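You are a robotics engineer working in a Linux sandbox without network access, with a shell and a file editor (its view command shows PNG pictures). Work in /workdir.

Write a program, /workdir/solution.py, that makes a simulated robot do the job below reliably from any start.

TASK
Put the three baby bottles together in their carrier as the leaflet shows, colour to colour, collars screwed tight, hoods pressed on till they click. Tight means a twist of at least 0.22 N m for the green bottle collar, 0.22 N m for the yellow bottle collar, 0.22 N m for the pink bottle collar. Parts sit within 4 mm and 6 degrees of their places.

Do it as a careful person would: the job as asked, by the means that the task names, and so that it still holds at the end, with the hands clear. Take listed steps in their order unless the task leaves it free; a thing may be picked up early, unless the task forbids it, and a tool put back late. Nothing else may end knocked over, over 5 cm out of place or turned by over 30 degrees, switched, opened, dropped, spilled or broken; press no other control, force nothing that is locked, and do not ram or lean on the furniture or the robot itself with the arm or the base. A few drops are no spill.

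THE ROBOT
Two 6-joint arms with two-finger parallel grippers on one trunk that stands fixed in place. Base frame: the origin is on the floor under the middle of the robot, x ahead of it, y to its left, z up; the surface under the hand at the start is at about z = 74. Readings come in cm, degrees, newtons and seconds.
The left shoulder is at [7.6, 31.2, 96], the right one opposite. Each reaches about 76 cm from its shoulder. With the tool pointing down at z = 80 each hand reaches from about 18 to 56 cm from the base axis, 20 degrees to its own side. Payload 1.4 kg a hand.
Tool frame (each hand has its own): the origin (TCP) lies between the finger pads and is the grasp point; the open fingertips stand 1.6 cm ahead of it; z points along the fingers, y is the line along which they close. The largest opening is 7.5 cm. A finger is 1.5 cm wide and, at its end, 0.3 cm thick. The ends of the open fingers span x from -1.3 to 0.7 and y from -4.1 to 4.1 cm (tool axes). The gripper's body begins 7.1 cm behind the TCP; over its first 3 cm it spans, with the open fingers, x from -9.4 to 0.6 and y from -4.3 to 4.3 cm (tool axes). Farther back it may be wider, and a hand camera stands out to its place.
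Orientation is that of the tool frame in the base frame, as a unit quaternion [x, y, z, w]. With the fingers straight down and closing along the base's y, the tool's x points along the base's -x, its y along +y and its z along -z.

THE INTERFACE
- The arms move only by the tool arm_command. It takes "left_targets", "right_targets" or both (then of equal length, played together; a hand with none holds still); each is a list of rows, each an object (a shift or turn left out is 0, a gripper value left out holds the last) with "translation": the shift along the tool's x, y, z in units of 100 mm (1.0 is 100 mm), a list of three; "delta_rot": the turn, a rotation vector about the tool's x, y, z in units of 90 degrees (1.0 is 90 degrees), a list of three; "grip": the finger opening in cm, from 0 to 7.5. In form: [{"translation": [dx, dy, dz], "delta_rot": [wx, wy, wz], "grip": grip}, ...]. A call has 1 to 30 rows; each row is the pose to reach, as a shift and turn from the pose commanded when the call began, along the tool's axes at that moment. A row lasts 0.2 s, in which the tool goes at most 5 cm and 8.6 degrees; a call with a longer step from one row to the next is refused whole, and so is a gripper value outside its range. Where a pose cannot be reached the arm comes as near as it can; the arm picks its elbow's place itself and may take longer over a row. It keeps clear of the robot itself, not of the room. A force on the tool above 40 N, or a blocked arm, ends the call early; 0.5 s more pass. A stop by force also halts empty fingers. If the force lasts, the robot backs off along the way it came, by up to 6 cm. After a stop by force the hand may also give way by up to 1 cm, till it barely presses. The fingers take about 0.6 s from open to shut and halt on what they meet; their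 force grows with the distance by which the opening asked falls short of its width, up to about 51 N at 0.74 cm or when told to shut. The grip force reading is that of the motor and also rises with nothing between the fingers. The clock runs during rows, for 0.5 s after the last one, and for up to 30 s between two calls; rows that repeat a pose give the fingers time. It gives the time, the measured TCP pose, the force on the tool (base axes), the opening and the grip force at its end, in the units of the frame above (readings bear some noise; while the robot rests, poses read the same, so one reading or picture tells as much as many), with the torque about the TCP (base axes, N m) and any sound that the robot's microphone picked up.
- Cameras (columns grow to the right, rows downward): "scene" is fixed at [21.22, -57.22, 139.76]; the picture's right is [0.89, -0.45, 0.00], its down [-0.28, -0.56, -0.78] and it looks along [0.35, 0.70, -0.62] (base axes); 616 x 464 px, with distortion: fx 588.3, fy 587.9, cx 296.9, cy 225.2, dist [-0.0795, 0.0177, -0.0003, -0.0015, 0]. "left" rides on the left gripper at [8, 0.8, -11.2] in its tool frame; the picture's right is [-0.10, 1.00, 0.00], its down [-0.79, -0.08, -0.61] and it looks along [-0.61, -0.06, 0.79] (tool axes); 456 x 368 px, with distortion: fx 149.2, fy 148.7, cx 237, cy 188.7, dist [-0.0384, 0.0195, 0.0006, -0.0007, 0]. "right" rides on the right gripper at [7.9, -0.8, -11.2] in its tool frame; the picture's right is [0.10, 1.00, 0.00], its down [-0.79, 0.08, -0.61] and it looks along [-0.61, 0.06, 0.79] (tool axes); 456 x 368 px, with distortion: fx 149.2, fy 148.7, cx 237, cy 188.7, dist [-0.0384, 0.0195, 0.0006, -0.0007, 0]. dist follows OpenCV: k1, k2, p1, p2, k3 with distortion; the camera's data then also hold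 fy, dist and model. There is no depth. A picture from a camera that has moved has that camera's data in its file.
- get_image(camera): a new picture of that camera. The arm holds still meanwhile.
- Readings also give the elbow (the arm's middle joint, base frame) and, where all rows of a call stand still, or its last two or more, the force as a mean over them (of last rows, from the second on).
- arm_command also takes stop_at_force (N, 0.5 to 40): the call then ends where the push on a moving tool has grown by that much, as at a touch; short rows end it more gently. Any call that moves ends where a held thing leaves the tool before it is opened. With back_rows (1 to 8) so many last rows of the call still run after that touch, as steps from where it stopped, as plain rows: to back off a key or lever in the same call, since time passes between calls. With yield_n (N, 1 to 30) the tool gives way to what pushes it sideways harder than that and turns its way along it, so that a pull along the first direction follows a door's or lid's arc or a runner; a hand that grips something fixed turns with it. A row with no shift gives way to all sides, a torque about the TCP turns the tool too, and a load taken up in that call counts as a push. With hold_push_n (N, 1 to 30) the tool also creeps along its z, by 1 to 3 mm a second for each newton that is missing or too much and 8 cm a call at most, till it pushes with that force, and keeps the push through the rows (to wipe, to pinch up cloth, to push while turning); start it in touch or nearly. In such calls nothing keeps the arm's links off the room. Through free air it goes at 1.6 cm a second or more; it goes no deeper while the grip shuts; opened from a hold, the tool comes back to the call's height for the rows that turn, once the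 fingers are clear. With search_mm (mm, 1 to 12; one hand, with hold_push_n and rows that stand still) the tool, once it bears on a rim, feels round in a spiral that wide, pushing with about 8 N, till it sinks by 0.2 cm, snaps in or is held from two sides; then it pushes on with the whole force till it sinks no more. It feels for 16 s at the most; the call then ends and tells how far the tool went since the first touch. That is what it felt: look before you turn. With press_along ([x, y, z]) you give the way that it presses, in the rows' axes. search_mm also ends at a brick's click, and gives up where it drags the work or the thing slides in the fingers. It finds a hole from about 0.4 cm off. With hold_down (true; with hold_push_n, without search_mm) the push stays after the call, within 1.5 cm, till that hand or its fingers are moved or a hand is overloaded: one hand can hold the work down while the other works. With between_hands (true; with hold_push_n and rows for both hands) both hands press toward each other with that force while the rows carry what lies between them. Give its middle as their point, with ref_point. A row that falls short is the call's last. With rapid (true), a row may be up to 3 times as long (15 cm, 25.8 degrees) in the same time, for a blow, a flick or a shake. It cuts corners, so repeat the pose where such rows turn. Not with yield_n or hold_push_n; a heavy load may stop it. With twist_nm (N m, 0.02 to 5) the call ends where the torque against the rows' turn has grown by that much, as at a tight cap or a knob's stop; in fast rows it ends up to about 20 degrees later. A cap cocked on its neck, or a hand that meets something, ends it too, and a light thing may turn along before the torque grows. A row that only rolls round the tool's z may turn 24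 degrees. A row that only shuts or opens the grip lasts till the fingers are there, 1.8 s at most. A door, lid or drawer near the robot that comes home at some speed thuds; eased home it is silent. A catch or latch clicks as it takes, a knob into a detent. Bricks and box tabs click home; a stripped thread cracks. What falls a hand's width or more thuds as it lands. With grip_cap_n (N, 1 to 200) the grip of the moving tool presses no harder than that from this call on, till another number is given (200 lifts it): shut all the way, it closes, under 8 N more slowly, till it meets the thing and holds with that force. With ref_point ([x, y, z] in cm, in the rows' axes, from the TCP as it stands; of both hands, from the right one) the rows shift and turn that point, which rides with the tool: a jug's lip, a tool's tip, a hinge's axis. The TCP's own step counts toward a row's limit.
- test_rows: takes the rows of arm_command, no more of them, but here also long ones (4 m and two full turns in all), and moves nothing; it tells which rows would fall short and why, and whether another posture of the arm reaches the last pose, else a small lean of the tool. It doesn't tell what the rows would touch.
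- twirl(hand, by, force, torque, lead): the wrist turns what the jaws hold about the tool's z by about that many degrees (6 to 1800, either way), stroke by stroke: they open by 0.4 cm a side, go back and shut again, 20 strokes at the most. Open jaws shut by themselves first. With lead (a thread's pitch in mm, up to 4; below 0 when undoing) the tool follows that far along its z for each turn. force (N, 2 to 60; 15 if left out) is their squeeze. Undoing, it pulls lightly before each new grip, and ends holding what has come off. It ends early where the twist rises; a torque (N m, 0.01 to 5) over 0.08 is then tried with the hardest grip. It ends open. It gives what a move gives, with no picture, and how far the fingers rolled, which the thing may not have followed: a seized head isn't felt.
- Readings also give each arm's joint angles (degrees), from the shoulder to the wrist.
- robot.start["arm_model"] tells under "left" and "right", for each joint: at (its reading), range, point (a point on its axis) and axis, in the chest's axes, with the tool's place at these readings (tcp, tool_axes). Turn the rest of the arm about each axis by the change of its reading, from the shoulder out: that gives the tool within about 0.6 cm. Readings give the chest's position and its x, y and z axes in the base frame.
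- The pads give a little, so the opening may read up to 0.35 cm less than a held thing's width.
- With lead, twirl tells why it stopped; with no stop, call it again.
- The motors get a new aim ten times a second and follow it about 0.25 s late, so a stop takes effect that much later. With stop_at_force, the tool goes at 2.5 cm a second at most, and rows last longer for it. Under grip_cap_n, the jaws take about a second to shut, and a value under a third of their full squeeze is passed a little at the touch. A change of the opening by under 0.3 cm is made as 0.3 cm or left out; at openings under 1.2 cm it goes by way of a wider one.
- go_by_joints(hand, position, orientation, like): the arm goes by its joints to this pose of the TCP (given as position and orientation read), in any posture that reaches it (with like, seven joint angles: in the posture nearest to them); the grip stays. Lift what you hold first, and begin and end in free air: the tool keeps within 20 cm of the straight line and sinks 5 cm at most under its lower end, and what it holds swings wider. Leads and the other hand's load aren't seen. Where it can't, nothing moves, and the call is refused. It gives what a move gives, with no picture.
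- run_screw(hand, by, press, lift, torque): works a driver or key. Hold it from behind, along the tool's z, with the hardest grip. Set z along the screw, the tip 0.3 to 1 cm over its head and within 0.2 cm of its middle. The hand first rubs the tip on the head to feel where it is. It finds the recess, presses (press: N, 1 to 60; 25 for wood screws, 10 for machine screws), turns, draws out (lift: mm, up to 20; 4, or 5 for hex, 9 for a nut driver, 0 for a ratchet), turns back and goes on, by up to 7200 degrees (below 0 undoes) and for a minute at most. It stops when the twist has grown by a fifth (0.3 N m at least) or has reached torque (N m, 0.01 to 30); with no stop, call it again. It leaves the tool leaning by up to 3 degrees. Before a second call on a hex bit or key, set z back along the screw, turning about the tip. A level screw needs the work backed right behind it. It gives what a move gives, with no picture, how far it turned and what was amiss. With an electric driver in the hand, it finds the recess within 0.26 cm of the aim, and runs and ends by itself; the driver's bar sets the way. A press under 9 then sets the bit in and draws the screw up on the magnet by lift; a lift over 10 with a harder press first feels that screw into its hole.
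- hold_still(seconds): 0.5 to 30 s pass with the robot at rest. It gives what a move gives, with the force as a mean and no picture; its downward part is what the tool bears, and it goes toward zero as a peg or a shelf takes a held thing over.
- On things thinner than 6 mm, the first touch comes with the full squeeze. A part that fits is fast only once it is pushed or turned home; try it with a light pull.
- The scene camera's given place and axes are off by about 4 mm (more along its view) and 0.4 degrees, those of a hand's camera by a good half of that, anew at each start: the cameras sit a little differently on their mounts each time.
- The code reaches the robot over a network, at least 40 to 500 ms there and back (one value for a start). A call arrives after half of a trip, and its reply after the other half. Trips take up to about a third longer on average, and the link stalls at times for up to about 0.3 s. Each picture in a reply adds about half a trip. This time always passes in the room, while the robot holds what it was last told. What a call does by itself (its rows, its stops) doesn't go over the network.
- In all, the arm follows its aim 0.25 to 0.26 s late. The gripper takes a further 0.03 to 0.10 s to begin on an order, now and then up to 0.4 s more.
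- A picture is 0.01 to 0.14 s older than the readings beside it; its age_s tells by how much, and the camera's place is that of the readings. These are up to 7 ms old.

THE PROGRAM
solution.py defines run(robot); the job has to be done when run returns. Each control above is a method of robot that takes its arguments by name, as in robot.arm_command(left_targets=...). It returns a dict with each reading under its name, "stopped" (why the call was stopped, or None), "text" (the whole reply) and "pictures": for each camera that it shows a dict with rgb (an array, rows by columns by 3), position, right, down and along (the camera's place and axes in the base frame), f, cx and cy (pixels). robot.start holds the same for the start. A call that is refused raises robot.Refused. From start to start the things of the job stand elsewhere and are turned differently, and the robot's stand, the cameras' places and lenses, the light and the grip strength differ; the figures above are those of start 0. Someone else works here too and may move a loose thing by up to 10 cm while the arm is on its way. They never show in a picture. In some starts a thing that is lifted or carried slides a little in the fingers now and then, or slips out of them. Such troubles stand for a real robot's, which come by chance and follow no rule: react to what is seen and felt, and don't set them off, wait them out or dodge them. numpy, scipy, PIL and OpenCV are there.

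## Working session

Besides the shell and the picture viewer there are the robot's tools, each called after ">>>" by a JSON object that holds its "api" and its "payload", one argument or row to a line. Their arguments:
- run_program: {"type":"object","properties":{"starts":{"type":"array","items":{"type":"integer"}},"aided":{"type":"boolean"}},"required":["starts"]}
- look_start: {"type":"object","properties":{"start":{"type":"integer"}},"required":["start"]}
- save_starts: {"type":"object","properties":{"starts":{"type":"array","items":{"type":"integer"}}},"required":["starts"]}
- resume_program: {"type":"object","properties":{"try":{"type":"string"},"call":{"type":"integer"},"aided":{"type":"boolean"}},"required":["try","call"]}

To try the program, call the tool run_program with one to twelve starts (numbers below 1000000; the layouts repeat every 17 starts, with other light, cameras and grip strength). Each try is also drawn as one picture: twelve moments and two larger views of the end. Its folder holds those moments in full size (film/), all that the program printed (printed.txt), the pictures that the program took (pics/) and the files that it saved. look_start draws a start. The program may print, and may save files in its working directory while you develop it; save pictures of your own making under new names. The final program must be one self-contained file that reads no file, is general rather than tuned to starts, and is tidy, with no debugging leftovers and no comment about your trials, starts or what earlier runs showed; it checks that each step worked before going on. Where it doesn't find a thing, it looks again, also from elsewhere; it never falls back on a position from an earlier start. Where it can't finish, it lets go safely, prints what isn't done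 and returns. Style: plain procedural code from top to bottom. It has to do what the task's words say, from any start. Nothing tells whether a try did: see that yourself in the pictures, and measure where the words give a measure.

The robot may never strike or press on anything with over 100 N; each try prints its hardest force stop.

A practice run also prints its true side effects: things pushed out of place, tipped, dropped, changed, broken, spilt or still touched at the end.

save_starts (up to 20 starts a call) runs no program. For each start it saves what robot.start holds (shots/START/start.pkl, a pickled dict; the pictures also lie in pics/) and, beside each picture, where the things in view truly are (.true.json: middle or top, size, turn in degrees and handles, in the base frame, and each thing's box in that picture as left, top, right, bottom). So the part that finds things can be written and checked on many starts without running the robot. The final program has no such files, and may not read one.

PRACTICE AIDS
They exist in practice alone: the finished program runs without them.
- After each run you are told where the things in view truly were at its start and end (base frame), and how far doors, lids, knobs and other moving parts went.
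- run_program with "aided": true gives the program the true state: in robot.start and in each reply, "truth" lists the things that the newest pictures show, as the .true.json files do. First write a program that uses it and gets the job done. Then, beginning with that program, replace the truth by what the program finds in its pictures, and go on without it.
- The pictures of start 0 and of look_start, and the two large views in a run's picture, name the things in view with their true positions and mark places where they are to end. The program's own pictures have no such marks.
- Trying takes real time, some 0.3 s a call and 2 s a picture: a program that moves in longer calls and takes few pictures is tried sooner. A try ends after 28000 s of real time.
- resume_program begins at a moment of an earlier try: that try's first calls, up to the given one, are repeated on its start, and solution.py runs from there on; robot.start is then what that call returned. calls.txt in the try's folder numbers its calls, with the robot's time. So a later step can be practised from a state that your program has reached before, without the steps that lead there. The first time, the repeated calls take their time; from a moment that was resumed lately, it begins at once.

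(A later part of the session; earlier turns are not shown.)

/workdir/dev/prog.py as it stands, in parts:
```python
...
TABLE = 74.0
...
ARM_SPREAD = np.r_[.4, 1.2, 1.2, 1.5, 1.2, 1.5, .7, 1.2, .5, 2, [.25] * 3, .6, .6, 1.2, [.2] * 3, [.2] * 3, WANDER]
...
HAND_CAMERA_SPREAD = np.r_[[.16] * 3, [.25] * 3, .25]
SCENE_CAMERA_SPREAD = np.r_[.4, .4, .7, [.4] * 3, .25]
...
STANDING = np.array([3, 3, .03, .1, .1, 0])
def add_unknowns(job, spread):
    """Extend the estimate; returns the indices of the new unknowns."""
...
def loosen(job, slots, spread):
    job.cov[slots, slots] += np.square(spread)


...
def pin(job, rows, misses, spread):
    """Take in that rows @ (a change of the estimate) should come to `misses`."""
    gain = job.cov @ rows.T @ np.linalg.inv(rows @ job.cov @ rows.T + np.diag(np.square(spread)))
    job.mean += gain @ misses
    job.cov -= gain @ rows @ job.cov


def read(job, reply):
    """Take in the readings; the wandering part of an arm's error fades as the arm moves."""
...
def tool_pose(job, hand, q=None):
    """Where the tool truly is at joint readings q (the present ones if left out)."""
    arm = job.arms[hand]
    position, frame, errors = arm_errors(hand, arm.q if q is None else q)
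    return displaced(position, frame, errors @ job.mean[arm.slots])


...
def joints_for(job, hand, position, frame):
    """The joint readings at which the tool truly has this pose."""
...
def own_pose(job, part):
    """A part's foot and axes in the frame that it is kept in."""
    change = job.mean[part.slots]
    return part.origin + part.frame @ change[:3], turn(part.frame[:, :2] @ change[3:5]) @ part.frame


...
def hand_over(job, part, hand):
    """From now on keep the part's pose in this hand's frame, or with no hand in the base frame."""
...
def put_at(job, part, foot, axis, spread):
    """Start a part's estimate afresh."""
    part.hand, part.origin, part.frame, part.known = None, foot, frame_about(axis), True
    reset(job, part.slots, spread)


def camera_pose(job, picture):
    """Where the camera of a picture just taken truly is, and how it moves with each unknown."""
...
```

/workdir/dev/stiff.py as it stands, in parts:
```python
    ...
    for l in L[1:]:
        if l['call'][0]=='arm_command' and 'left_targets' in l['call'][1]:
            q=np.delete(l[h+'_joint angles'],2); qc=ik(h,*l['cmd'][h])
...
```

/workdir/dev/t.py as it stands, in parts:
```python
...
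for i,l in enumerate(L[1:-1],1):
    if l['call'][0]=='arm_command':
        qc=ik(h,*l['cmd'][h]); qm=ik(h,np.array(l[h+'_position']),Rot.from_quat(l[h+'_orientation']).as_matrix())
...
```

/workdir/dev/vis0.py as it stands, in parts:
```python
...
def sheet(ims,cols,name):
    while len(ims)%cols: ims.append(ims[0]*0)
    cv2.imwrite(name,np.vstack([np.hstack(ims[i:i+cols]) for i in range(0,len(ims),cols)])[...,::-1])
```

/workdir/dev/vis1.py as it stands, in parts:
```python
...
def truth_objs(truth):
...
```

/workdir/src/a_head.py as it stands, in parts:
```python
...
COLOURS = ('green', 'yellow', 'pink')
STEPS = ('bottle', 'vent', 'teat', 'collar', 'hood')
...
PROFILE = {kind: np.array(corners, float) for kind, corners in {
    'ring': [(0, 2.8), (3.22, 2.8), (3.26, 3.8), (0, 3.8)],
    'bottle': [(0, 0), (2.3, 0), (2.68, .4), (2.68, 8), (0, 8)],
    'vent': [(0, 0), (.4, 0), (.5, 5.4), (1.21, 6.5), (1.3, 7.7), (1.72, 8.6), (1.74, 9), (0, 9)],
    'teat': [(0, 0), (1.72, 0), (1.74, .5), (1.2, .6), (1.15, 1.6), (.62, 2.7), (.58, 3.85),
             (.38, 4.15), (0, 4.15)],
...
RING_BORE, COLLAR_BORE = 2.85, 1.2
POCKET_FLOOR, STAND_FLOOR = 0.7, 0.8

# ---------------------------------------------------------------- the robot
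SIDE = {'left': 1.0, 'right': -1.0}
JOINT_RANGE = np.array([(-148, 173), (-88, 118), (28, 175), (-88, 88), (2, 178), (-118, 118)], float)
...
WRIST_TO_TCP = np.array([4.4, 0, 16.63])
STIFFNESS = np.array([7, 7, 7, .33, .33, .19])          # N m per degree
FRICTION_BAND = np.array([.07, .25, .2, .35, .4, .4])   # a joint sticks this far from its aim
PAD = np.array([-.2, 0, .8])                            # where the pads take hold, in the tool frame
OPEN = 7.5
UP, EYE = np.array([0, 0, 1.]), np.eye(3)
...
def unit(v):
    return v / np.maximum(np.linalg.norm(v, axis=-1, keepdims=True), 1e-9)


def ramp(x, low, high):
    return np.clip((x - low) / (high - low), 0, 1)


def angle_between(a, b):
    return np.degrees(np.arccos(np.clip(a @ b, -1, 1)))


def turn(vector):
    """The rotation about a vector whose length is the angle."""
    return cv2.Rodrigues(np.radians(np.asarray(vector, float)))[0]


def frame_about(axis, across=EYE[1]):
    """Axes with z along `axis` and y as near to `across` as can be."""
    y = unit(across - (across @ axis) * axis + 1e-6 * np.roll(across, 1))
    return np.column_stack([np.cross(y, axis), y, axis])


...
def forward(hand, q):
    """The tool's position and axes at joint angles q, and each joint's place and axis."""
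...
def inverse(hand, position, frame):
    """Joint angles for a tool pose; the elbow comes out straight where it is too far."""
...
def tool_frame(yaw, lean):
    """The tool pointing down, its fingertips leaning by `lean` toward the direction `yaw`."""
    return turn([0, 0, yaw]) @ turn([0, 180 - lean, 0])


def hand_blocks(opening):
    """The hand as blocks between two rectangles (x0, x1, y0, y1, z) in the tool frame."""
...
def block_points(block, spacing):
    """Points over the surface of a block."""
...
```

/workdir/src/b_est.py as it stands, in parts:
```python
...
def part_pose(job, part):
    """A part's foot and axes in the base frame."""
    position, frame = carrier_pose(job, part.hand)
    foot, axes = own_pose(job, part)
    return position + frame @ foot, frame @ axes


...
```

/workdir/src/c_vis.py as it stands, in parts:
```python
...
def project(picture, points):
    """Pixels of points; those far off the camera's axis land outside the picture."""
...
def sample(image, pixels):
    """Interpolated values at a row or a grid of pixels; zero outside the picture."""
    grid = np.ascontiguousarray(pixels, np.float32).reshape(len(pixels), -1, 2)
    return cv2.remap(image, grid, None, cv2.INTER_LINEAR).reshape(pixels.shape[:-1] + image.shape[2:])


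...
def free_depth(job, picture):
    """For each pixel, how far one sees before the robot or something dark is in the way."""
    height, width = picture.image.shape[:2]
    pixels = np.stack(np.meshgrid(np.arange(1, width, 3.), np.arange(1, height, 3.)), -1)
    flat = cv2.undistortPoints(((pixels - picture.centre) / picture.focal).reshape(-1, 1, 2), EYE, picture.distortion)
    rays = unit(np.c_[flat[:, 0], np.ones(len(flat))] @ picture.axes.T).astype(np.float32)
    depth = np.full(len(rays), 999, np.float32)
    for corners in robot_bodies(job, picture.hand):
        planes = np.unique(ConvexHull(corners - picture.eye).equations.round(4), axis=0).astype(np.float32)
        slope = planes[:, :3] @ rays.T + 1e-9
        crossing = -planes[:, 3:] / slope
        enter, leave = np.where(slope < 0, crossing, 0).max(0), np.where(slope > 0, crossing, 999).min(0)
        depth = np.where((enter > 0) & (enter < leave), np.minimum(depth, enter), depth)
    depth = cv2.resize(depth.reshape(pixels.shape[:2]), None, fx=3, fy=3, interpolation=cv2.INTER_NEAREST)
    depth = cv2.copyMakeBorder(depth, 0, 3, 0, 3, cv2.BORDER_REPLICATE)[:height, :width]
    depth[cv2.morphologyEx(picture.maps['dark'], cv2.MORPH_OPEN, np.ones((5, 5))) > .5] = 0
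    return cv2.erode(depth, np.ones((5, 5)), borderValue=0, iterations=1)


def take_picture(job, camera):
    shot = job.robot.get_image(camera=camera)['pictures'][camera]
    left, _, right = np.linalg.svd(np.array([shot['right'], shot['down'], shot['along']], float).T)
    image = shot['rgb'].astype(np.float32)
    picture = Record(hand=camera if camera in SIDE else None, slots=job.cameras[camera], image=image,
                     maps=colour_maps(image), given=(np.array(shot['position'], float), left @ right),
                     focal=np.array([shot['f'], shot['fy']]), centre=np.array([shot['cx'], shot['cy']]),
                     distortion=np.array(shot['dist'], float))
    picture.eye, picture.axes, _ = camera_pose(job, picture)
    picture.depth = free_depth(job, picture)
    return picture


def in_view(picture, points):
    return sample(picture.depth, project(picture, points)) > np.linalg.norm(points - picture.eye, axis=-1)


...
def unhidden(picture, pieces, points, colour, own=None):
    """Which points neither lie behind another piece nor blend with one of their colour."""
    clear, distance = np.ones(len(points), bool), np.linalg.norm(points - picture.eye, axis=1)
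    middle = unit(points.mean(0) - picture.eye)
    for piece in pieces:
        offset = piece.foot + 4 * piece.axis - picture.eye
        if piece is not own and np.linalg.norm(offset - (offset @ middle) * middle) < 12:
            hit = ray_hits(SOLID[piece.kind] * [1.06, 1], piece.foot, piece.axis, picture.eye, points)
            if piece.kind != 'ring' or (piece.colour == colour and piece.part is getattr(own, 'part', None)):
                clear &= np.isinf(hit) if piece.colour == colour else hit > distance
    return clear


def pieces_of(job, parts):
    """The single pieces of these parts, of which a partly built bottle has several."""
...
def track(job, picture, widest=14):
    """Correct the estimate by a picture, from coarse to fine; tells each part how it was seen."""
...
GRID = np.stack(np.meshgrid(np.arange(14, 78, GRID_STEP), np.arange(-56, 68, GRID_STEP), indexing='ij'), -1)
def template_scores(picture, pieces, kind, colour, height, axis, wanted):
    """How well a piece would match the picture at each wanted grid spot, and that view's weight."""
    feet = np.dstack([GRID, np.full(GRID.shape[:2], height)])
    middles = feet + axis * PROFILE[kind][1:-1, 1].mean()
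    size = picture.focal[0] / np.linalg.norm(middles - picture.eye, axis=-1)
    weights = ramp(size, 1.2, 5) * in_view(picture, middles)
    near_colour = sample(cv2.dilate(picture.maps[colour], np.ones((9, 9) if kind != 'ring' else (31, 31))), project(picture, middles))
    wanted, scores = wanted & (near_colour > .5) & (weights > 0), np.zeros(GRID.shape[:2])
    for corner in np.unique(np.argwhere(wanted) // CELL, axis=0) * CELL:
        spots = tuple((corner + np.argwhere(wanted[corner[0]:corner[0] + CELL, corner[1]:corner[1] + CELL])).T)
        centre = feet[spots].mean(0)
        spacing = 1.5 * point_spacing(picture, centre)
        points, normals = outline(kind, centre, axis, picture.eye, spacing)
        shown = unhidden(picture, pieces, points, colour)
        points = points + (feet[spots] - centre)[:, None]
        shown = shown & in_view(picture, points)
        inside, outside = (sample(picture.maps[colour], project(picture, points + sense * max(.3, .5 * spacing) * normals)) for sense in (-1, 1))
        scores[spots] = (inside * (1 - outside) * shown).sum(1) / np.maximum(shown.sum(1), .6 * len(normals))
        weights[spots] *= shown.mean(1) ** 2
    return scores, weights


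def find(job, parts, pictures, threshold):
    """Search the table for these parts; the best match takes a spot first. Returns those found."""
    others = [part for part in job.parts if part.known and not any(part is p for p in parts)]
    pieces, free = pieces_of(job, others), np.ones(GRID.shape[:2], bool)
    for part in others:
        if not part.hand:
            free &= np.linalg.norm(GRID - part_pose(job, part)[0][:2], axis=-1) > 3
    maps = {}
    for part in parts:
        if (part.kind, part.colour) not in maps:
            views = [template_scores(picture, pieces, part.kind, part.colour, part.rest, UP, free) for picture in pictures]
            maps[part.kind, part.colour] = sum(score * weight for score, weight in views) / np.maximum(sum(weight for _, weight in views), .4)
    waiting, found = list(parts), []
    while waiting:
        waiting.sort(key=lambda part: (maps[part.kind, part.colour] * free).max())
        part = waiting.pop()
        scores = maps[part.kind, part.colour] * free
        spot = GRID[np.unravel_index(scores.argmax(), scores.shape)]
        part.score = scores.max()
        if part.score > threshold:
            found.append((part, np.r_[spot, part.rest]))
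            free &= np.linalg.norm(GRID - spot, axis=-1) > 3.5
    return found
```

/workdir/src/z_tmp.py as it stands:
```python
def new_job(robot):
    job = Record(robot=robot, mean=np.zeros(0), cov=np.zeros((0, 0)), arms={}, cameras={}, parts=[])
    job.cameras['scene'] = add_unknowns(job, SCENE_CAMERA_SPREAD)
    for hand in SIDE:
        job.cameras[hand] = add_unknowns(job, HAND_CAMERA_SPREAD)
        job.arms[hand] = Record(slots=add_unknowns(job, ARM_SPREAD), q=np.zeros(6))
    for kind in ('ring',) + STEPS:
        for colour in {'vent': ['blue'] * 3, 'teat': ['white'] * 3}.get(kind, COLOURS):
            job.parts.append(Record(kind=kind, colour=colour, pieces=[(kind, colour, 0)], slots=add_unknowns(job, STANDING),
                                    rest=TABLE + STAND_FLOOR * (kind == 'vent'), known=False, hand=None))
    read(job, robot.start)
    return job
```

View /workdir/view/a.png

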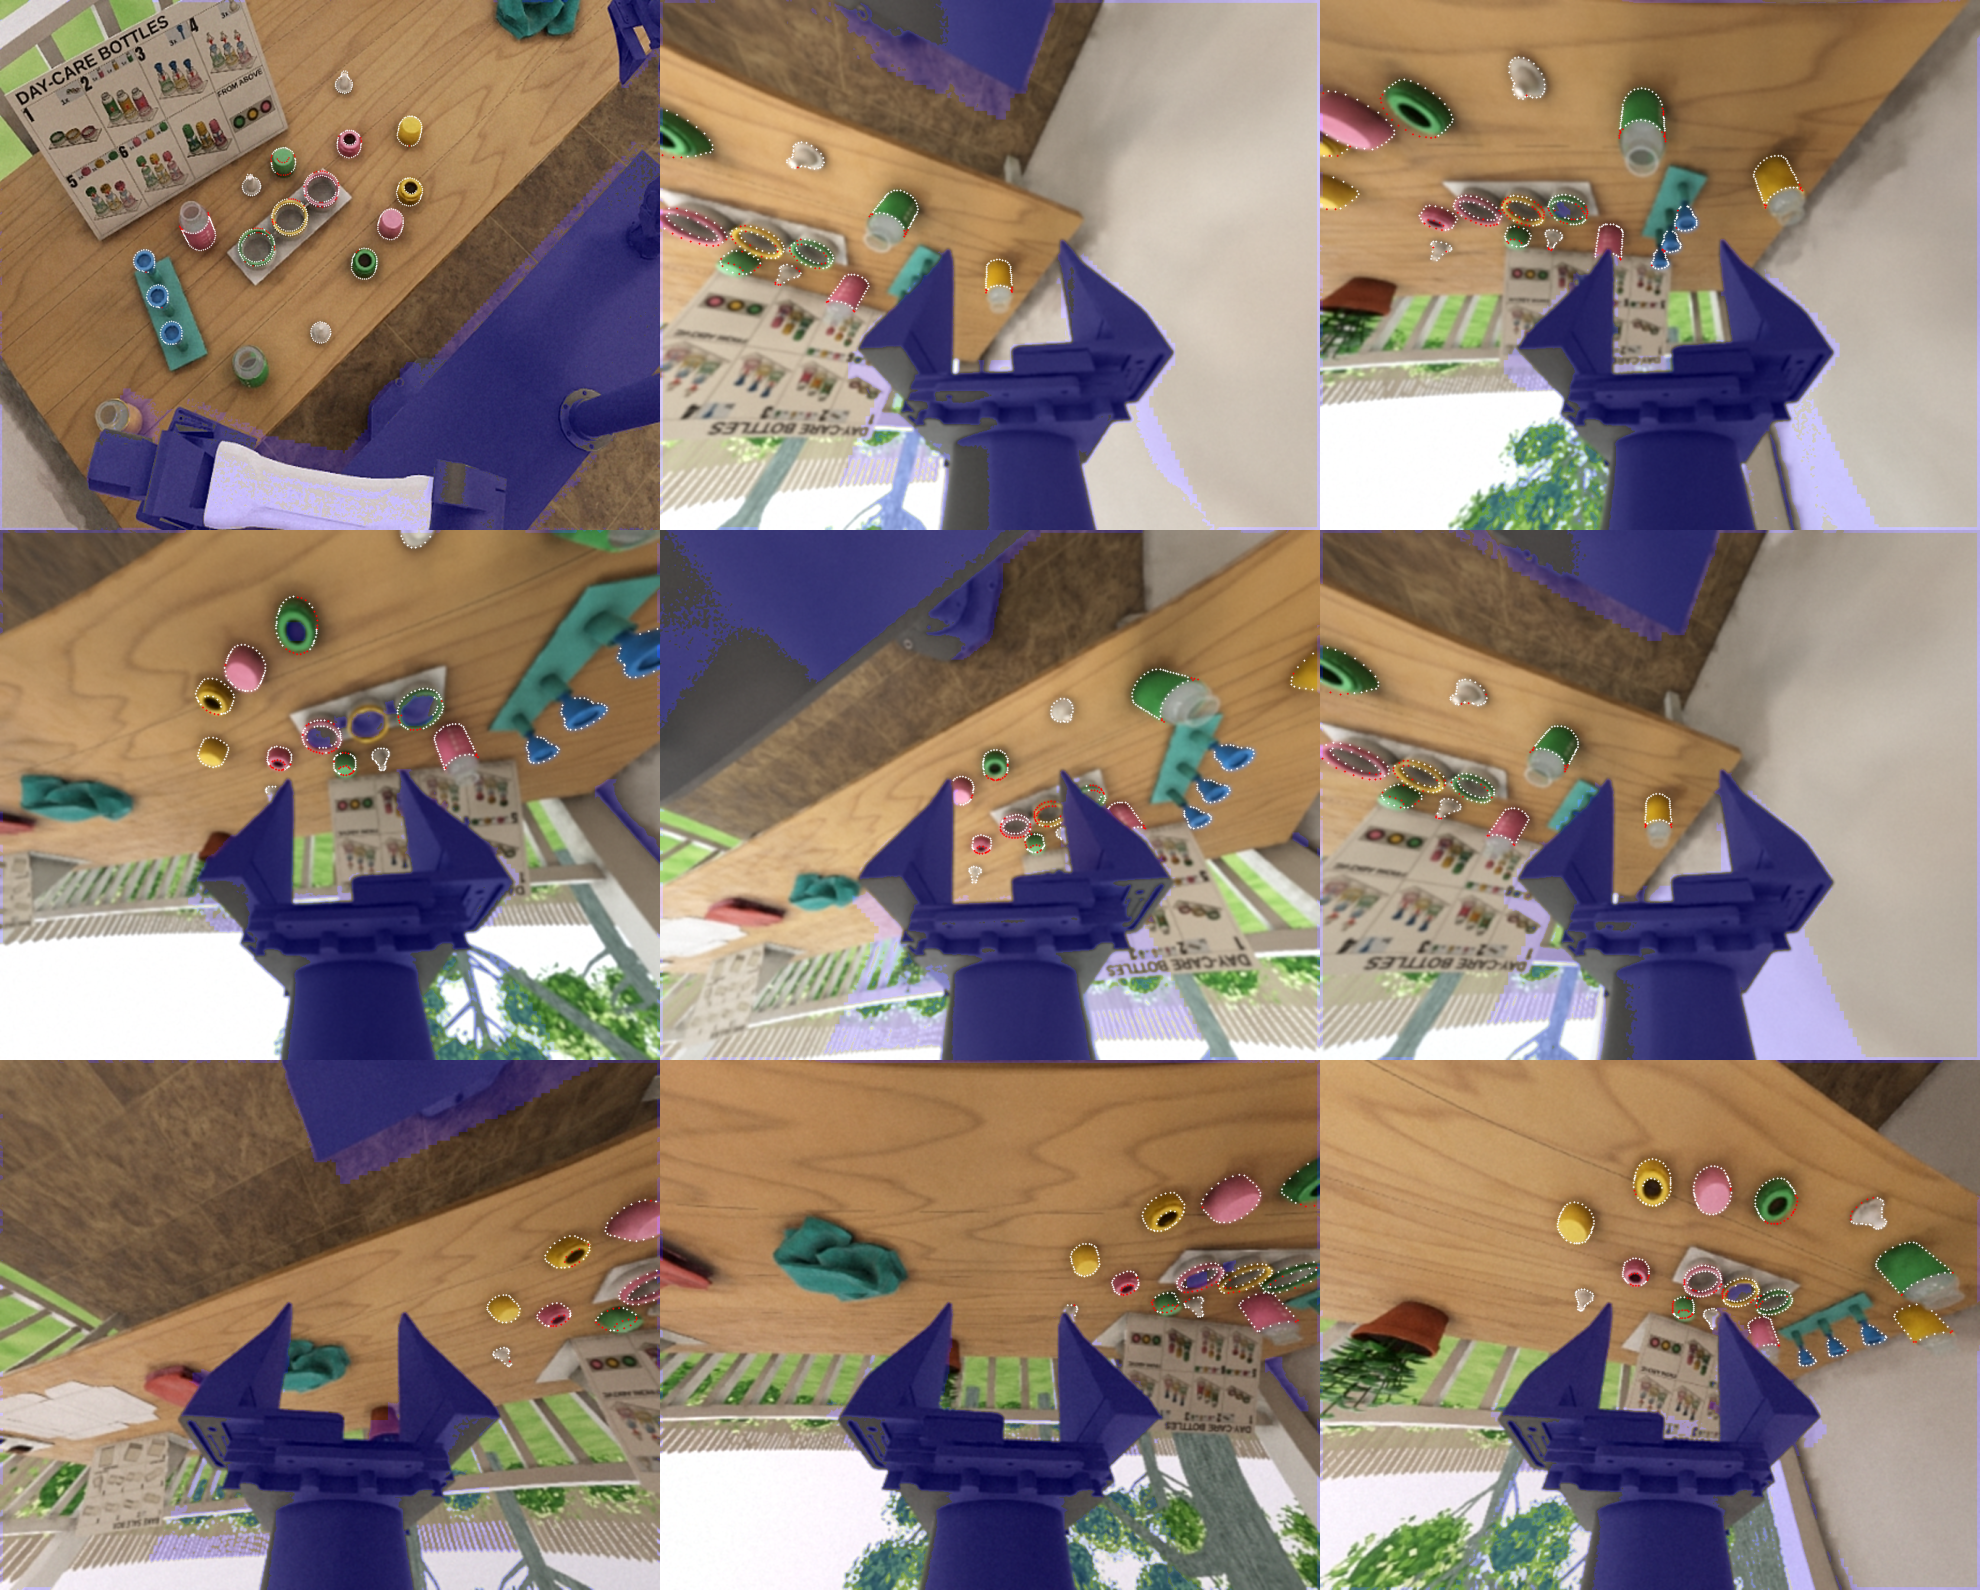

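```bash
cd /workdir; python - <<'E'
import re
s=open('src/c_vis.py').read()
s=s.replace("""    depth[cv2.morphologyEx(picture.maps['dark'], cv2.MORPH_OPEN, np.ones((5, 5))) > .5] = 0
    return cv2.erode(depth, np.ones((5, 5)), borderValue=0, iterations=1)""",
"""    patches = ndimage.label(cv2.morphologyEx(picture.maps['dark'], cv2.MORPH_OPEN, np.ones((5, 5))) > .5)[0]
    depth[(patches > 0) & (np.bincount(patches.ravel())[patches] > 2500)] = 0
    return cv2.erode(depth, np.ones((5, 5)), borderValue=0)""")
s=s.replace("how far one sees before the robot or something dark is in the way","how far one sees before the robot or something big and dark is in the way")
s=s.replace("""        weights[spots] *= shown.mean(1) ** 2
""","""        weights[spots] *= shown.mean(1) ** 2
        if kind == 'hood':  # unlike a collar, it has no hole
            core = feet[spots][:, None] + np.outer([2, 2.6, 3.3], axis)
            scores[spots] *= .5 + .5 * sample(picture.maps[colour], project(picture, core)).min(1)
""")
open('src/c_vis.py','w').write(s)
E
cat > mk.sh <<'E'
cd /workdir; cat src/*.py > dev/prog.py
E
sh mk.sh; python dev/t1.py 7 2 3 10 15 9 2>&1 | sed 's/np.float64//g; s/[()'"'"',]//g' | grep -v "\[\] miss \[\]" | grep -v '^ *$'
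```

```text
/workdir/dev/prog.py:449: RuntimeWarning: Mean of empty slice.
  middle = unitpoints.mean0 - picture.eye
numpy/_core/_methods.py:136: RuntimeWarning: invalid value encountered in divide
  ret = um.true_divide
7 scene [0.07 0.   0.78] [tw 1.0 0.9 vb 0.98 0.9 vb 0.96 1.1 tw 0.96 1.0 tw 0.94 1.2 cy 0.93 0.7 hp 0.93 0.9 rp 0.92 0.7 vb 0.91 1.3 cp 0.9 0.9 hy 0.84 0.9 rg 0.79 1.1 cg 0.78 0.6 bp 0.77 0.9 ry 0.66 0.7 hg 0.66 1.0] miss [bg 0.28 by 0.14]
7 left [0.03 0.1  0.15] [by 0.84 0.3 bg 0.68 0.8] miss []
     ry:1.0/0.5
     ry:1.0/0.4
     ry:0.7/0.3 cp:1.0/0.6
     ry:1.0/0.2
[[ 0.78  0.87  0.83  0.75  0.76  0.87  0.88  0.87  0.82  0.98  0.92  0.78  0.71  0.67  0.69  0.8   0.63  0.72]
 [ 0.04 -0.07 -0.11  0.28  0.37  0.04  0.12  0.18  0.08 -0.14 -0.31  0.06  0.03 -0.07 -0.14 -0.12 -0.1  -0.06]]
6.8 [tw 0.83 0.8 hp 0.81 0.8 by 0.79 0.7 hy 0.78 0.9 tw 0.77 0.6 rp 0.77 1.0 bp 0.74 0.9 cy 0.74 0.7 tw 0.72 0.8 vb 0.72 0.8 cp 0.72 0.9 vb 0.71 0.9 cg 0.7 1.0 vb 0.69 0.7 hg 0.68 0.9 rg 0.64 1.0 bg 0.57 1.1 ry 0.48 1.0]
2 scene [0.05 0.   0.89] [hp 1.0 0.8 vb 0.99 0.6 vb 0.99 0.4 cg 0.97 1.0 hy 0.96 0.9 vb 0.93 0.6 cp 0.91 0.9 tw 0.91 1.1 hg 0.9 0.9 tw 0.83 0.6 rp 0.81 0.9 cy 0.81 0.8 tw 0.73 0.9 by 0.71 0.2 bp 0.67 0.6 bg 0.62 0.5] miss [rg 0.49 ry 0.25]
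2 left [0.03 0.12 0.16] [] miss [rg 0.14 ry 0.52]
2 left [0.03 0.13 0.32] [rg 0.66 0.7 ry 0.58 0.8] miss []
     ry:1.0/0.6
     ry:1.0/0.5
[[-0.18 -0.07  0.01 -0.23 -0.43 -0.24 -0.27 -0.33 -0.33 -0.02  0.05  0.09  0.22 -0.2   0.08  0.26  0.06 -0.  ]
 [ 0.5   0.42  0.37  0.46  0.58  0.39  0.76  0.59  0.58  0.26  0.15  0.33  0.07  0.4   0.22  0.16  0.13  0.18]]
6.3 [tw 0.89 0.4 vb 0.86 1.1 tw 0.86 0.5 tw 0.85 0.4 hp 0.85 0.4 hy 0.83 0.4 vb 0.78 0.8 hg 0.78 1.2 vb 0.77 0.9 cp 0.77 0.6 rp 0.77 0.6 bp 0.72 0.3 cg 0.71 0.5 by 0.64 0.4 cy 0.61 0.5 rg 0.58 0.4 bg 0.54 0.5 ry 0.45 0.5]
3 scene [0.05 0.   0.98] [vb 1.0 0.7 vb 0.99 0.9 tw 0.98 0.8 tw 0.96 0.8 vb 0.95 1.0 hy 0.94 0.8 cp 0.93 0.8 rp 0.93 0.7 hp 0.9 0.6 tw 0.89 1.1 cg 0.87 0.8 cy 0.85 0.7 rg 0.8 0.4 by 0.75 0.7 bg 0.74 0.7 hg 0.72 0.9 ry 0.59 0.8] miss [bp 0.37]
3 left [0.03 0.09 0.1 ] [bp 0.95 0.8] miss []
     ry:0.8/0.1 cy:0.8/0.5
     ry:0.4/0.6
[[ 0.68  0.73  0.72  0.68  0.73  0.69  0.74  0.67  0.65  0.82  0.84  0.86  0.85  0.75  0.71  0.76  0.7   0.71]
 [-0.01 -0.08 -0.08 -0.12 -0.09 -0.02 -0.11 -0.06 -0.04 -0.24 -0.29 -0.17 -0.29 -0.2  -0.11 -0.19 -0.27 -0.1 ]]
Traceback most recent call last:
  File "/workdir/dev/t1.py" line 35 in <module>
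    t0=time.time; F=findjobjob.partspics0; printroundtime.time-t01[p.kind[0]+p.colour[0]roundfloatp.score2roundfloatnp.linalg.normerrpfT1 for pf in F]
                      ~~~~^^^^^^^^^^^^^^^^^^^^^^
  File "/workdir/dev/prog.py" line 598 in find
    views = [template_scorespicture pieces part.kind part.colour part.rest UP free for picture in pictures]
             ~~~~~~~~~~~~~~~^^^^^^^^^^^^^^^^^^^^^^^^^^^^^^^^^^^^^^^^^^^^^^^^^^^^^^^^^^^^^^
  File "/workdir/dev/prog.py" line 578 in template_scores
    shown = shown & in_viewpicture points
                    ~~~~~~~^^^^^^^^^^^^^^^^^
  File "/workdir/dev/prog.py" line 384 in in_view
    return samplepicture.depth projectpicture points > np.linalg.normpoints - picture.eye axis=-1
           ~~~~~~^^^^^^^^^^^^^^^^^^^^^^^^^^^^^^^^^^^^^^^^^
  File "/workdir/dev/prog.py" line 334 in sample
    return cv2.remapimage grid None cv2.INTER_LINEAR.reshapepixels.shape[:-1] + image.shape[2:]
           ~~~~~~~~~^^^^^^^^^^^^^^^^^^^^^^^^^^^^^^^^^^^^^
cv2.error: OpenCV4.12.0 /io/opencv/modules/imgproc/src/imgwarp.cpp:1703: error: -215:Assertion failed !_map1.empty in function remap
```

```bash
cd /workdir; python - <<'E'
s=open('src/c_vis.py').read()
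s=s.replace("""    grid = np.ascontiguousarray(pixels, np.float32).reshape(len(pixels), -1, 2)
""","""    if not pixels.size:
        return np.zeros(pixels.shape[:-1] + image.shape[2:])
    grid = np.ascontiguousarray(pixels, np.float32).reshape(len(pixels), -1, 2)
""")
s=s.replace("middle = unit(points.mean(0) - picture.eye)","middle = unit((points - picture.eye).sum(0))")
s=s.replace("""        shown = unhidden(picture, pieces, points, colour)
""","""        if len(points) < 6:
            continue
        shown = unhidden(picture, pieces, points, colour)
""")
open('src/c_vis.py','w').write(s)
E
cat > src/d_room.py <<'E'
# ---------------------------------------------------------------- room to move

ROOM_CORNER, ROOM_SIZE = np.array([0, -80, TABLE]), (100, 160, 40)
BOARD_SLOPE, BOARD_HEIGHT = 2.4, 28
# Upright discs (radius, height) that cover each kind of part.
COVER = {'ring': [(4.5, .8), (3.3, 3.8)],
         'bottle': [(2.7, .5), (2.7, 3), (2.7, 6), (2.7, 8.7), (1.9, 11.2)],
         'vent': [(.5, 0), (.5, 2), (.5, 4), (1.3, 6.5), (1.75, 9)],
         'teat': [(1.75, .6), (1.2, 1.9), (.6, 4.15)],
         'collar': [(2.35, .3), (2.35, 2.6)],
         'hood': [(2.3, .3), (2.3, 2), (2.3, 4)]}


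def map_room(job, pictures):
    """Note where the bare table shows. Wide patches without it are taken for the wall
    (beyond the table's ends) or for something that leans back as the leaflet does."""
    cells = np.dstack([*np.indices(ROOM_SIZE[:2]), np.zeros(ROOM_SIZE[:2])]) + ROOM_CORNER
    wood, views = np.zeros(ROOM_SIZE[:2]), np.full(ROOM_SIZE[:2], 1e-6)
    for picture in pictures:
        weight = in_view(picture, cells) * unit(picture.eye - cells)[..., 2] ** 4
        wood += weight * sample(picture.maps['wood'], project(picture, cells))
        views += weight
    job.bare = wood / views > .4
    table = ndimage.binary_opening(job.bare, np.ones((2, 2)))
    for part in job.parts:
        if part.known:
            table |= np.linalg.norm(cells - part_pose(job, part)[0], axis=-1) < 4.5
    wide = ndimage.binary_opening(np.pad(~table, 12, constant_values=True), np.ones((11, 11)))[12:-12, 12:-12]
    behind = np.cumsum(wide & (np.cumsum(~wide, 0) > 8), 0)
    height = np.minimum(BOARD_SLOPE * np.cumsum(behind > 0, 0), BOARD_HEIGHT)
    height[:, ((~wide).sum(0) <= 8) & (cells[0, :, 1] > 0)] = 99
    job.room = ndimage.distance_transform_edt(np.arange(ROOM_SIZE[2]) >= height[..., None]) - .5
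    job.height, job.table = height, table


E
sh mk.sh
cat >> dev/t1.py <<'E'
    map_room(job,pics)
    import mosaic
    im=np.zeros((100,160,3),np.uint8); im[job.table]=(150,110,60); im[job.bare]=(200,150,80); im[...,2]=np.minimum(job.height*8,255)
    for p in job.parts:
        if p.known: f=part_pose(job,p)[0]; im[int(round(f[0])),int(round(f[1]+80))]=255
    R=globals().setdefault('R',[]); R.append(cv2.resize(im[::-1,::-1],None,fx=4,fy=4,interpolation=0)); vis0.sheet(list(R),3,'view/b.png')
E
python dev/t1.py 7 2 3 10 15 9 2>&1 | sed 's/np.float64//g; s/[()'"'"',]//g' | grep -v "\[\] miss \[\]" | grep -v '^ *$' | tail -28
```

```text
     ry:1.0/0.6 tw:1.0/0.0
     tw:1.0/0.0
[[ 0.19  0.3   0.29  0.79  0.4   0.5   0.64  0.66  0.63  4.99  0.35  0.29 -0.11  0.08  0.2   0.01 -0.17 -0.11]
 [-0.53 -0.49 -0.45 -0.17 -0.06 -0.49 -0.06 -0.08 -0.27  7.08 -0.53 -0.29 -0.89 -0.49 -0.35 -0.31 -0.49 -0.66]]
7.2 [tw 0.95 0.9 tw 0.91 1.0 tw 0.88 0.6 cp 0.88 0.9 hp 0.86 0.8 hy 0.82 0.4 cy 0.8 0.8 vb 0.76 0.8 cg 0.74 0.7 vb 0.7 1.0 rp 0.69 0.7 rg 0.68 0.7 bp 0.64 0.6 vb 0.64 1.0 hg 0.64 0.2 ry 0.62 0.7 bg 0.6 0.9 by 0.58 0.7]
9 scene [0.05 0.   1.34] [vb 0.96 0.6 vb 0.93 0.4 vb 0.92 0.5 hp 0.92 0.9 cp 0.88 0.8 bp 0.83 0.7 bg 0.83 0.4 tw 0.72 12.8 cy 0.65 0.8 tw 0.65 18.3 hy 0.61 54.9 tw 0.56 31.0] miss [rg 0.54 ry 0.3 rp 0.29 by 0.25 cg 0.47 hg 0.49]
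     tw:1.0/0.5 tw:1.0/0.3 hy:1.0/0.6
9 left [0.03 0.09 0.42] [rp 0.93 1.2 rg 0.77 1.4] miss [ry 0.34 by 0.22 cg 0.16 hg 0.09]
     tw:1.0/0.2 tw:1.0/0.2 hy:1.0/0.4
9 left [0.03 0.1  0.4 ] [cg 0.71 0.9] miss [ry 0.34 by 0.32 hg 0.42]
     tw:0.5/0.0 tw:1.0/0.1 tw:1.0/0.1 hy:0.7/0.4
9 left [0.03 0.08 0.32] [hg 0.91 0.4] miss [ry 0.35 by 0.46]
     tw:1.0/0.0 tw:1.0/0.2
9 left [0.03 0.1  0.19] [] miss [ry 0.18 by 0.2]
     rg:0.9/0.5 tw:1.0/0.0 tw:1.0/0.2 tw:1.0/0.0 hy:1.0/0.0
9 left [0.03 0.08 0.15] [] miss [ry 0.45 by 0.26]
     tw:1.0/0.1 tw:1.0/0.2 hy:1.0/0.4
9 right [0.03 0.06 0.15] [] miss [ry 0.32 by 0.48]
9 right [0.03 0.06 0.19] [] miss [ry 0.27 by 0.4]
     tw:1.0/0.2
9 right [0.03 0.1  0.27] [] miss [ry 0.28 by 0.39]
     tw:1.0/0.0 tw:1.0/0.1
9 right [0.03 0.1  0.21] [] miss [ry 0.3 by 0.43]
     tw:0.9/0.1 tw:1.0/0.2 hy:1.0/0.3
9 right [0.03 0.05 0.15] [] miss [ry 0.33 by 0.53]
[[  0.08   0.08  -0.09  -0.22  -0.17  -0.16  -0.19   5.7   -5.72   3.92   0.18   0.1    0.16   0.12 -22.38   0.25]
 [  0.44   0.25   0.4    0.31   0.27   0.28   0.27  30.2   16.93  11.96   0.36   0.28   0.37   0.38  49.84   0.19]]
9.1 [tw 0.94 0.4 vb 0.92 0.5 tw 0.92 0.3 vb 0.9 0.6 hp 0.89 0.5 cg 0.89 0.4 tw 0.87 0.3 hg 0.84 0.4 bg 0.84 0.6 vb 0.83 0.6 cp 0.8 0.4 bp 0.8 0.4 cy 0.78 0.3 rp 0.77 0.3 hy 0.73 0.3 rg 0.72 0.6 ry 0.6 0.6 by 0.45 0.5]
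```

View /workdir/view/b.png

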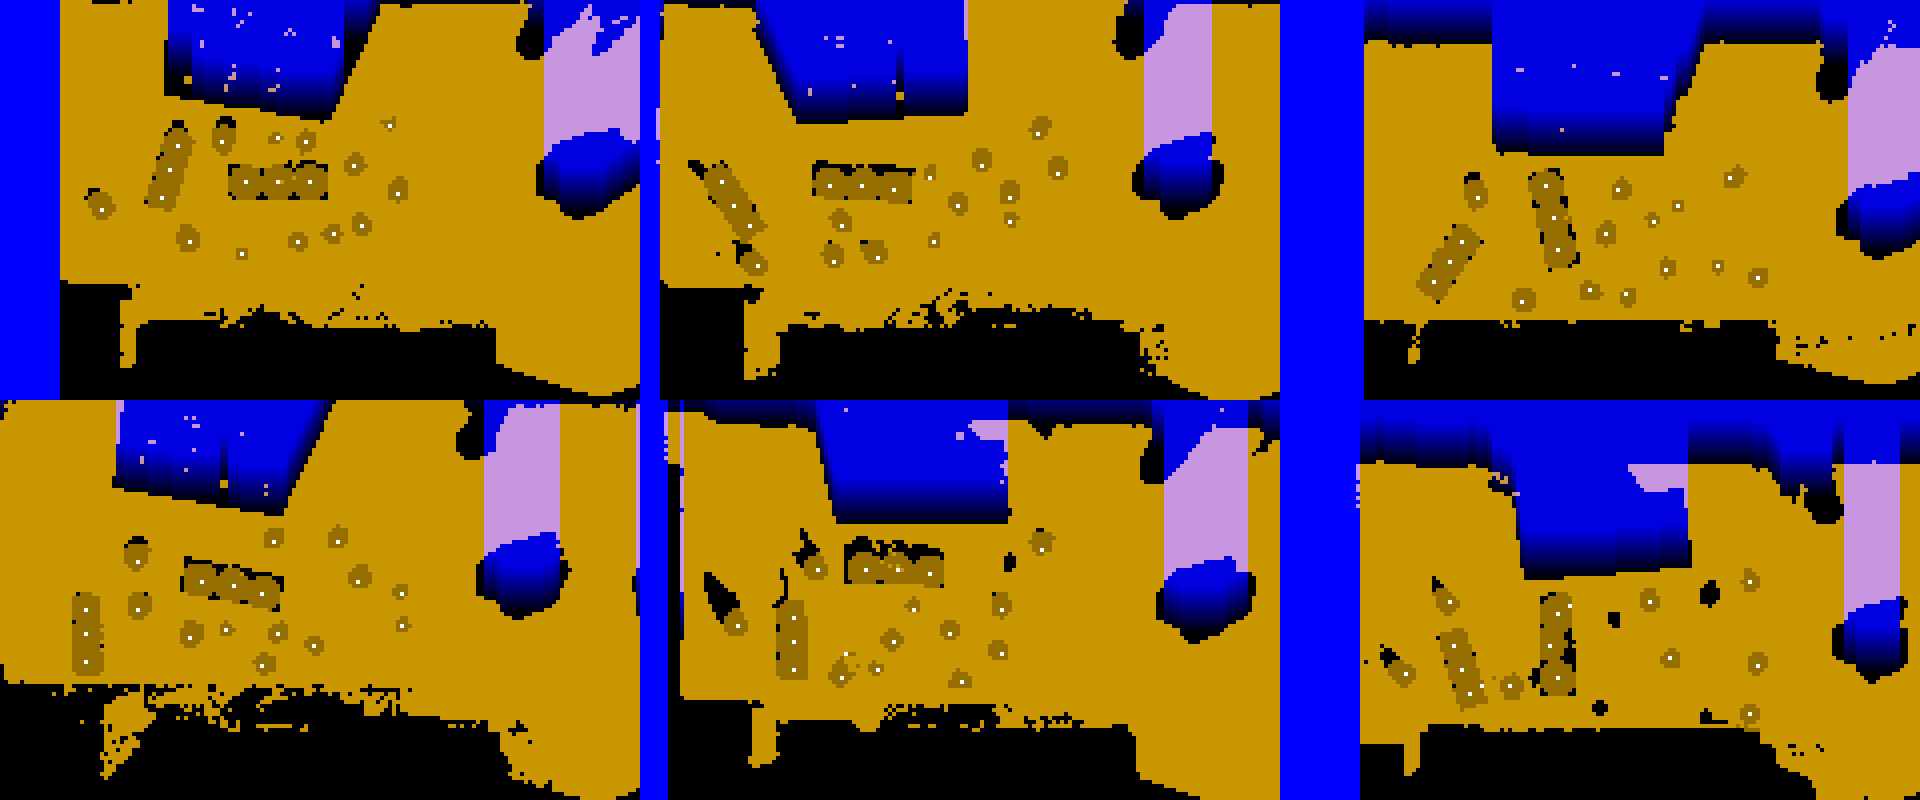

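```bash
cd /workdir; python - <<'E'
s=open('src/d_room.py').read()
s=s.replace("    job.height, job.table = height, table\n","")
s+='''def obstacles(job, ignored=()):
    """Upright cylinders (x, y, radius, top) round all that rests on the table."""
    rows = list(job.posts)
    resting = [part for part in job.parts if part.known and not part.hand and not any(part is p for p in ignored)]
    for piece in pieces_of(job, resting):
        slant = np.hypot(*piece.axis[:2])
        for radius, height in COVER[piece.kind]:
            x, y, z = piece.foot + height * piece.axis
            rows.append((x, y, radius, z + radius * slant))
    return np.reshape(rows, (-1, 4))


def hand_points(job, opening, load=None):
    """Points over the hand and what it holds, in the tool frame."""
    points = [block_points(block, 1 if block[0, 4] > -3 else 2) for block in hand_blocks(opening)]
    if load:
        foot, axes = own_pose(job, load)
        bearings = np.linspace(0, 2 * np.pi, 12, endpoint=False)
        circle = np.c_[np.cos(bearings), np.sin(bearings)] @ axes[:, :2].T
        points += [foot + height * axes[:, 2] + radius * circle for radius, height in [(COVER[load.kind][0][0], 0)] + COVER[load.kind]]
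    return np.vstack(points)


def clearance(job, points, cylinders, position, frame):
    """The gap between the hand at this pose and everything but the table's top, up to 4 cm."""
    points = position + points @ frame.T
    cells = np.clip(np.round(points - ROOM_CORNER).astype(int), 0, np.array(ROOM_SIZE) - 1)
    gap = min(4, job.room[tuple(cells.T)].min())
    low, high = points.min(0), points.max(0)
    margin = cylinders[:, 2:3] + 4
    near = cylinders[(cylinders[:, 3] > low[2] - 4) & ((cylinders[:, :2] > low[:2] - margin) & (cylinders[:, :2] < high[:2] + margin)).all(1)]
    if len(near):
        x, y, z = points[points[:, 2] < near[:, 3].max() + 4].T[:, :, None]
        gap = np.maximum(np.hypot(x - near[:, 0], y - near[:, 1]) - near[:, 2], z - near[:, 3]).min(initial=gap)
    return gap if low[2] > TABLE else min(gap, low[2] - TABLE)


def joint_slack(q):
    return min((q - JOINT_RANGE[:, 0]).min(), (JOINT_RANGE[:, 1] - q).min())


def own_clearance(hand, q):
    """How far the hand stays outside the zones that the robot keeps free round its plate and shoulder."""
    position, frame, places, _ = forward(hand, q)
    centres = np.vstack([position + np.array([(0, 0, 0), (-4.2, 0, -7.2), (6.1, 0, -11.8)]) @ frame.T, places[3:5]])
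    radii = np.array([0, 3.1, 0, 3.6, 1.5])
    outside = np.c_[centres[:3, 0] - 20.8, abs(centres[:3, 2] - 85.6) - 1.6]
    plate = np.linalg.norm(outside.clip(0), axis=1) + outside.max(1).clip(None, 0) - radii[:3]
    shoulder = np.linalg.norm(centres - [6, 30 * SIDE[hand], 95.3], axis=1) - radii - 10.7
    return min(plate.min(), shoulder.min())


'''
open('src/d_room.py','w').write(s)
E
cat > src/e_move.py <<'E'
# ---------------------------------------------------------------- moving

def pace(hand, start, end, stride):
    """Even steps from one set of joint angles to another, none longer than `stride` or twice as many degrees."""
    poses = [forward(hand, q)[:2] for q in np.linspace(start, end, 7)]
    longest = max(max(np.linalg.norm(p - p0), np.degrees(np.linalg.norm(cv2.Rodrigues(f0.T @ f)[0])) / 2)
                  for (p0, f0), (p, f) in zip(poses, poses[1:]))
    return list(np.linspace(start, end, 1 + max(1, int(np.ceil(6 * longest / stride))))[1:])


def command(job, hand, aims, opening=None, stride=3.3, **options):
    """Send the arm through these joint aims. A stop or a shortfall raises RuntimeError."""
    arm = job.arms[hand]
    steps = [q for start, end in zip([arm.aim] + aims, aims) for q in pace(hand, start, end, stride)]
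    for first in range(0, len(steps), 25):
        position, frame = forward(hand, arm.aim)[:2]
        rows = []
        for arm.aim in steps[first:first + 25]:
            next_position, next_frame = forward(hand, arm.aim)[:2]
            rows.append({'translation': (frame.T @ (next_position - position) / 10).tolist(),
                         'delta_rot': (Rotation.from_matrix(frame.T @ next_frame).as_rotvec(degrees=True) / 90).tolist()})
            if opening is not None:
                rows[-1]['grip'] = float(np.clip(opening, 0, OPEN))
        job.reply = job.robot.arm_command(**{hand + '_targets': rows}, **options)
        read(job, job.reply)
        job.snapped |= 'snap' in str(job.reply.get('heard'))
        if job.reply['stopped'] or 'out of reach' in job.reply['text']:
            arm.aim, arm.droop = arm.q.copy(), np.zeros(6)
            raise RuntimeError(f'the {hand} arm was stopped: {job.reply["stopped"] or "out of reach"}')
        lead = arm.aim - arm.q
        arm.droop = np.where(abs(arm.moved) > .1, lead - FRICTION_BAND * np.sign(arm.moved),
                             np.clip(arm.droop, lead - FRICTION_BAND, lead + FRICTION_BAND))


def aim_for(arm, goal):
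    """The aim that brings each joint to the goal despite its droop and friction."""
    miss = goal - arm.q
    return np.where(abs(miss) > [.02, .03, .03, .05, .06, .2], goal + arm.droop + FRICTION_BAND * np.sign(miss), arm.aim)


def nudge(job, hand, position, frame, **options):
    """Make a short move through free air."""
    command(job, hand, [aim_for(job.arms[hand], joints_for(job, hand, position, frame))], stride=1.5, **options)


def settle(job, hand, position, frame, tolerance, point=PAD):
    """Nudge the tool till the given point of it is where this pose would have it."""
    for _ in range(8):
        now_position, now_frame = tool_pose(job, hand)
        miss = position + frame @ point - now_position - now_frame @ point
        if np.linalg.norm(miss * [1, 1, .5]) < tolerance and np.abs(frame - now_frame).max() < .02:
            return
        nudge(job, hand, position, frame)


def give(hand, q, push):
    """How far the joints must be aimed past q for the tool to push straight down with this force."""
    position, _, places, axes = forward(hand, q)
    return COMPLIANCE * (np.cross(axes, position - places) @ (-push * UP)) / 100


def lean_on(job, hand, position, frame, more):
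    """While in touch: hold the tool's place and axes, leave its height free, and push `more` harder."""
    arm = job.arms[hand]
    goal = joints_for(job, hand, np.r_[position[:2], tool_pose(job, hand)[0][2]], frame)
    command(job, hand, [arm.aim + .6 * (goal - arm.q) + give(hand, arm.q, more)], stride=1)


def lower(job, hand, position, frame, stride, force):
    """Go straight down to a pose in short steps. What is met on the way is pushed with up to `force`.
    Returns how far above the pose the tool has stayed."""
    arm, idle = job.arms[hand], None
    for _ in range(45):
        above = tool_pose(job, hand)[0][2] - position[2]
        push = 0 if idle is None else arm.force[2] - idle
        if above < .06 or push > force or job.snapped:
            break
        if push > 3.5:
            lean_on(job, hand, position, frame, min(4, force + 1.5 - push))
        else:
            nudge(job, hand, position + max(0, above - stride) * UP, frame)
            idle = arm.force[2] if idle is None else idle
    return tool_pose(job, hand)[0][2] - position[2]


def set_fingers(job, hand, opening, force=None):
    command(job, hand, [job.arms[hand].aim] * 2, opening, **({'grip_cap_n': force} if force else {}))


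def held_by(job, hand):
    return next((part for part in job.parts if part.hand == hand), None)


def route(job, hand, goal, points, cylinders):
    """Joint angles to pass through on the way to the goal: at most one lifted pose near each end."""
    def gap(q):
        if joint_slack(q) < 0 or own_clearance(hand, q) < .2:
            return -9
        position, frame = tool_pose(job, hand, q)
        lowest = (position + points @ frame.T)[:, 2].min()
        return min(clearance(job, points, cylinders, position, frame), lowest - TABLE, 3 * own_clearance(hand, q))

    def lifted(q):
        position, frame = forward(hand, q)[:2]
        outward = unit((position - [6, 30 * SIDE[hand], 0]) * [1, 1, 0])
        others = [inverse(hand, position + up * UP + out * outward, frame) for up in (3, 6, 10, 14, 18, 22) for out in (0, -5, 5, -10, 10)]
        return [q] + [other for other in others if joint_slack(other) > 3 and own_clearance(hand, other) > 1]

    def length(a, b):
        return np.linalg.norm((a - b) * [.8, .8, .7, .3, .2, .1])

    def leg(a, b):
        key = a.tobytes() + b.tobytes()
        if key not in legs:
            legs[key] = 4
            for q in pace(hand, a, b, 2):
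                legs[key] = min(legs[key], gap(q) + max([0] + [lack - .08 * length(q, end) for end, lack in lacks]))
                if legs[key] < .5:
                    break
        return legs[key]

    start, legs = job.arms[hand].q, {}
    lacks = [(end, min(2.6 - gap(end), 5)) for end in (start, goal)]
    ends = lifted(goal)
    ways = sorted(((a, b) for a in lifted(start) for b in ends), key=lambda way: length(start, way[0]) + length(*way) + length(way[1], goal))
    best, best_gap = None, .5
    for a, b in ways:
        if leg(start, a) > best_gap and leg(b, goal) > best_gap and leg(a, b) > best_gap:
            best, best_gap = (a, b), min(leg(start, a), leg(b, goal), leg(a, b))
            if best_gap > 2.2:
                break
    if best is None:
        raise RuntimeError(f'the {hand} hand has no clear way')
    return [q for q in best if q is not start and q is not goal] + [goal]


def travel(job, hand, position, frame, opening=None):
    """Go round everything to a pose in free air; the other arm gets out of the way first."""
    other = 'left' if hand == 'right' else 'right'
    if job.working == other:
        park(job, other)
    job.working, arm, load = hand, job.arms[hand], held_by(job, hand)
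    points = hand_points(job, max(arm.opening, opening or 0), load)
    for q in route(job, hand, joints_for(job, hand, position, frame), points, obstacles(job)):
        command(job, hand, [aim_for(arm, q)], opening)
        if np.linalg.norm(forward(hand, q)[0] - forward(hand, arm.q)[0]) > .8:
            command(job, hand, [aim_for(arm, q)])
    if load:
        shake(job, load, SLIDE)


def view_pose(hand, x, y, z, yaw, lean):
    return np.array([x, SIDE[hand] * y, z], float), tool_frame(SIDE[hand] * yaw, lean)


def park(job, hand):
    travel(job, hand, *view_pose(hand, *PARKED))
    job.working = None


E
cat > src/f_look.py <<'E'
# ---------------------------------------------------------------- keeping watch

PARKED = (24, 44, 99, 25, 5)
# Poses (x, y to the hand's own side, z, yaw, lean) from which a hand's camera overlooks the table.
VIEWS = [(36, 34, 100, 5, 22), (41, 10, 100, -15, 20), (29, 12, 100, -25, 0)]
# Spreads (shift along the part's axes, tilt) of what may happen to a part between two pictures.
DRIFT = np.array([.01, .01, 0, 0, 0])
NUDGED = np.array([.7, .7, 0, 0, 0])
SLIDE = np.array([.03, .01, .12, .2, 1.2])
LET_GO = np.array([.2, .2, .3, 4, 4])


def shake(job, part, spread):
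    """Allow for the part having shifted, and tilted about the place where it is gripped."""
    effect = np.eye(5)
    effect[0, 4], effect[1, 3] = np.radians(GRIP[part.kind].height) * np.array([-1, 1]) * (part.hand is not None)
    job.cov[np.ix_(part.slots[:5], part.slots[:5])] += effect @ np.diag(np.square(spread)) @ effect.T


def look(job, camera):
    """Take a picture and correct the estimate by it. A part that is not where it was
    expected is sought close by, and then farther off."""
    picture = take_picture(job, camera)
    for part in job.parts:
        shake(job, part, SLIDE / 3 if part.hand else DRIFT)
    before = job.mean.copy(), job.cov.copy()
    track(job, picture)
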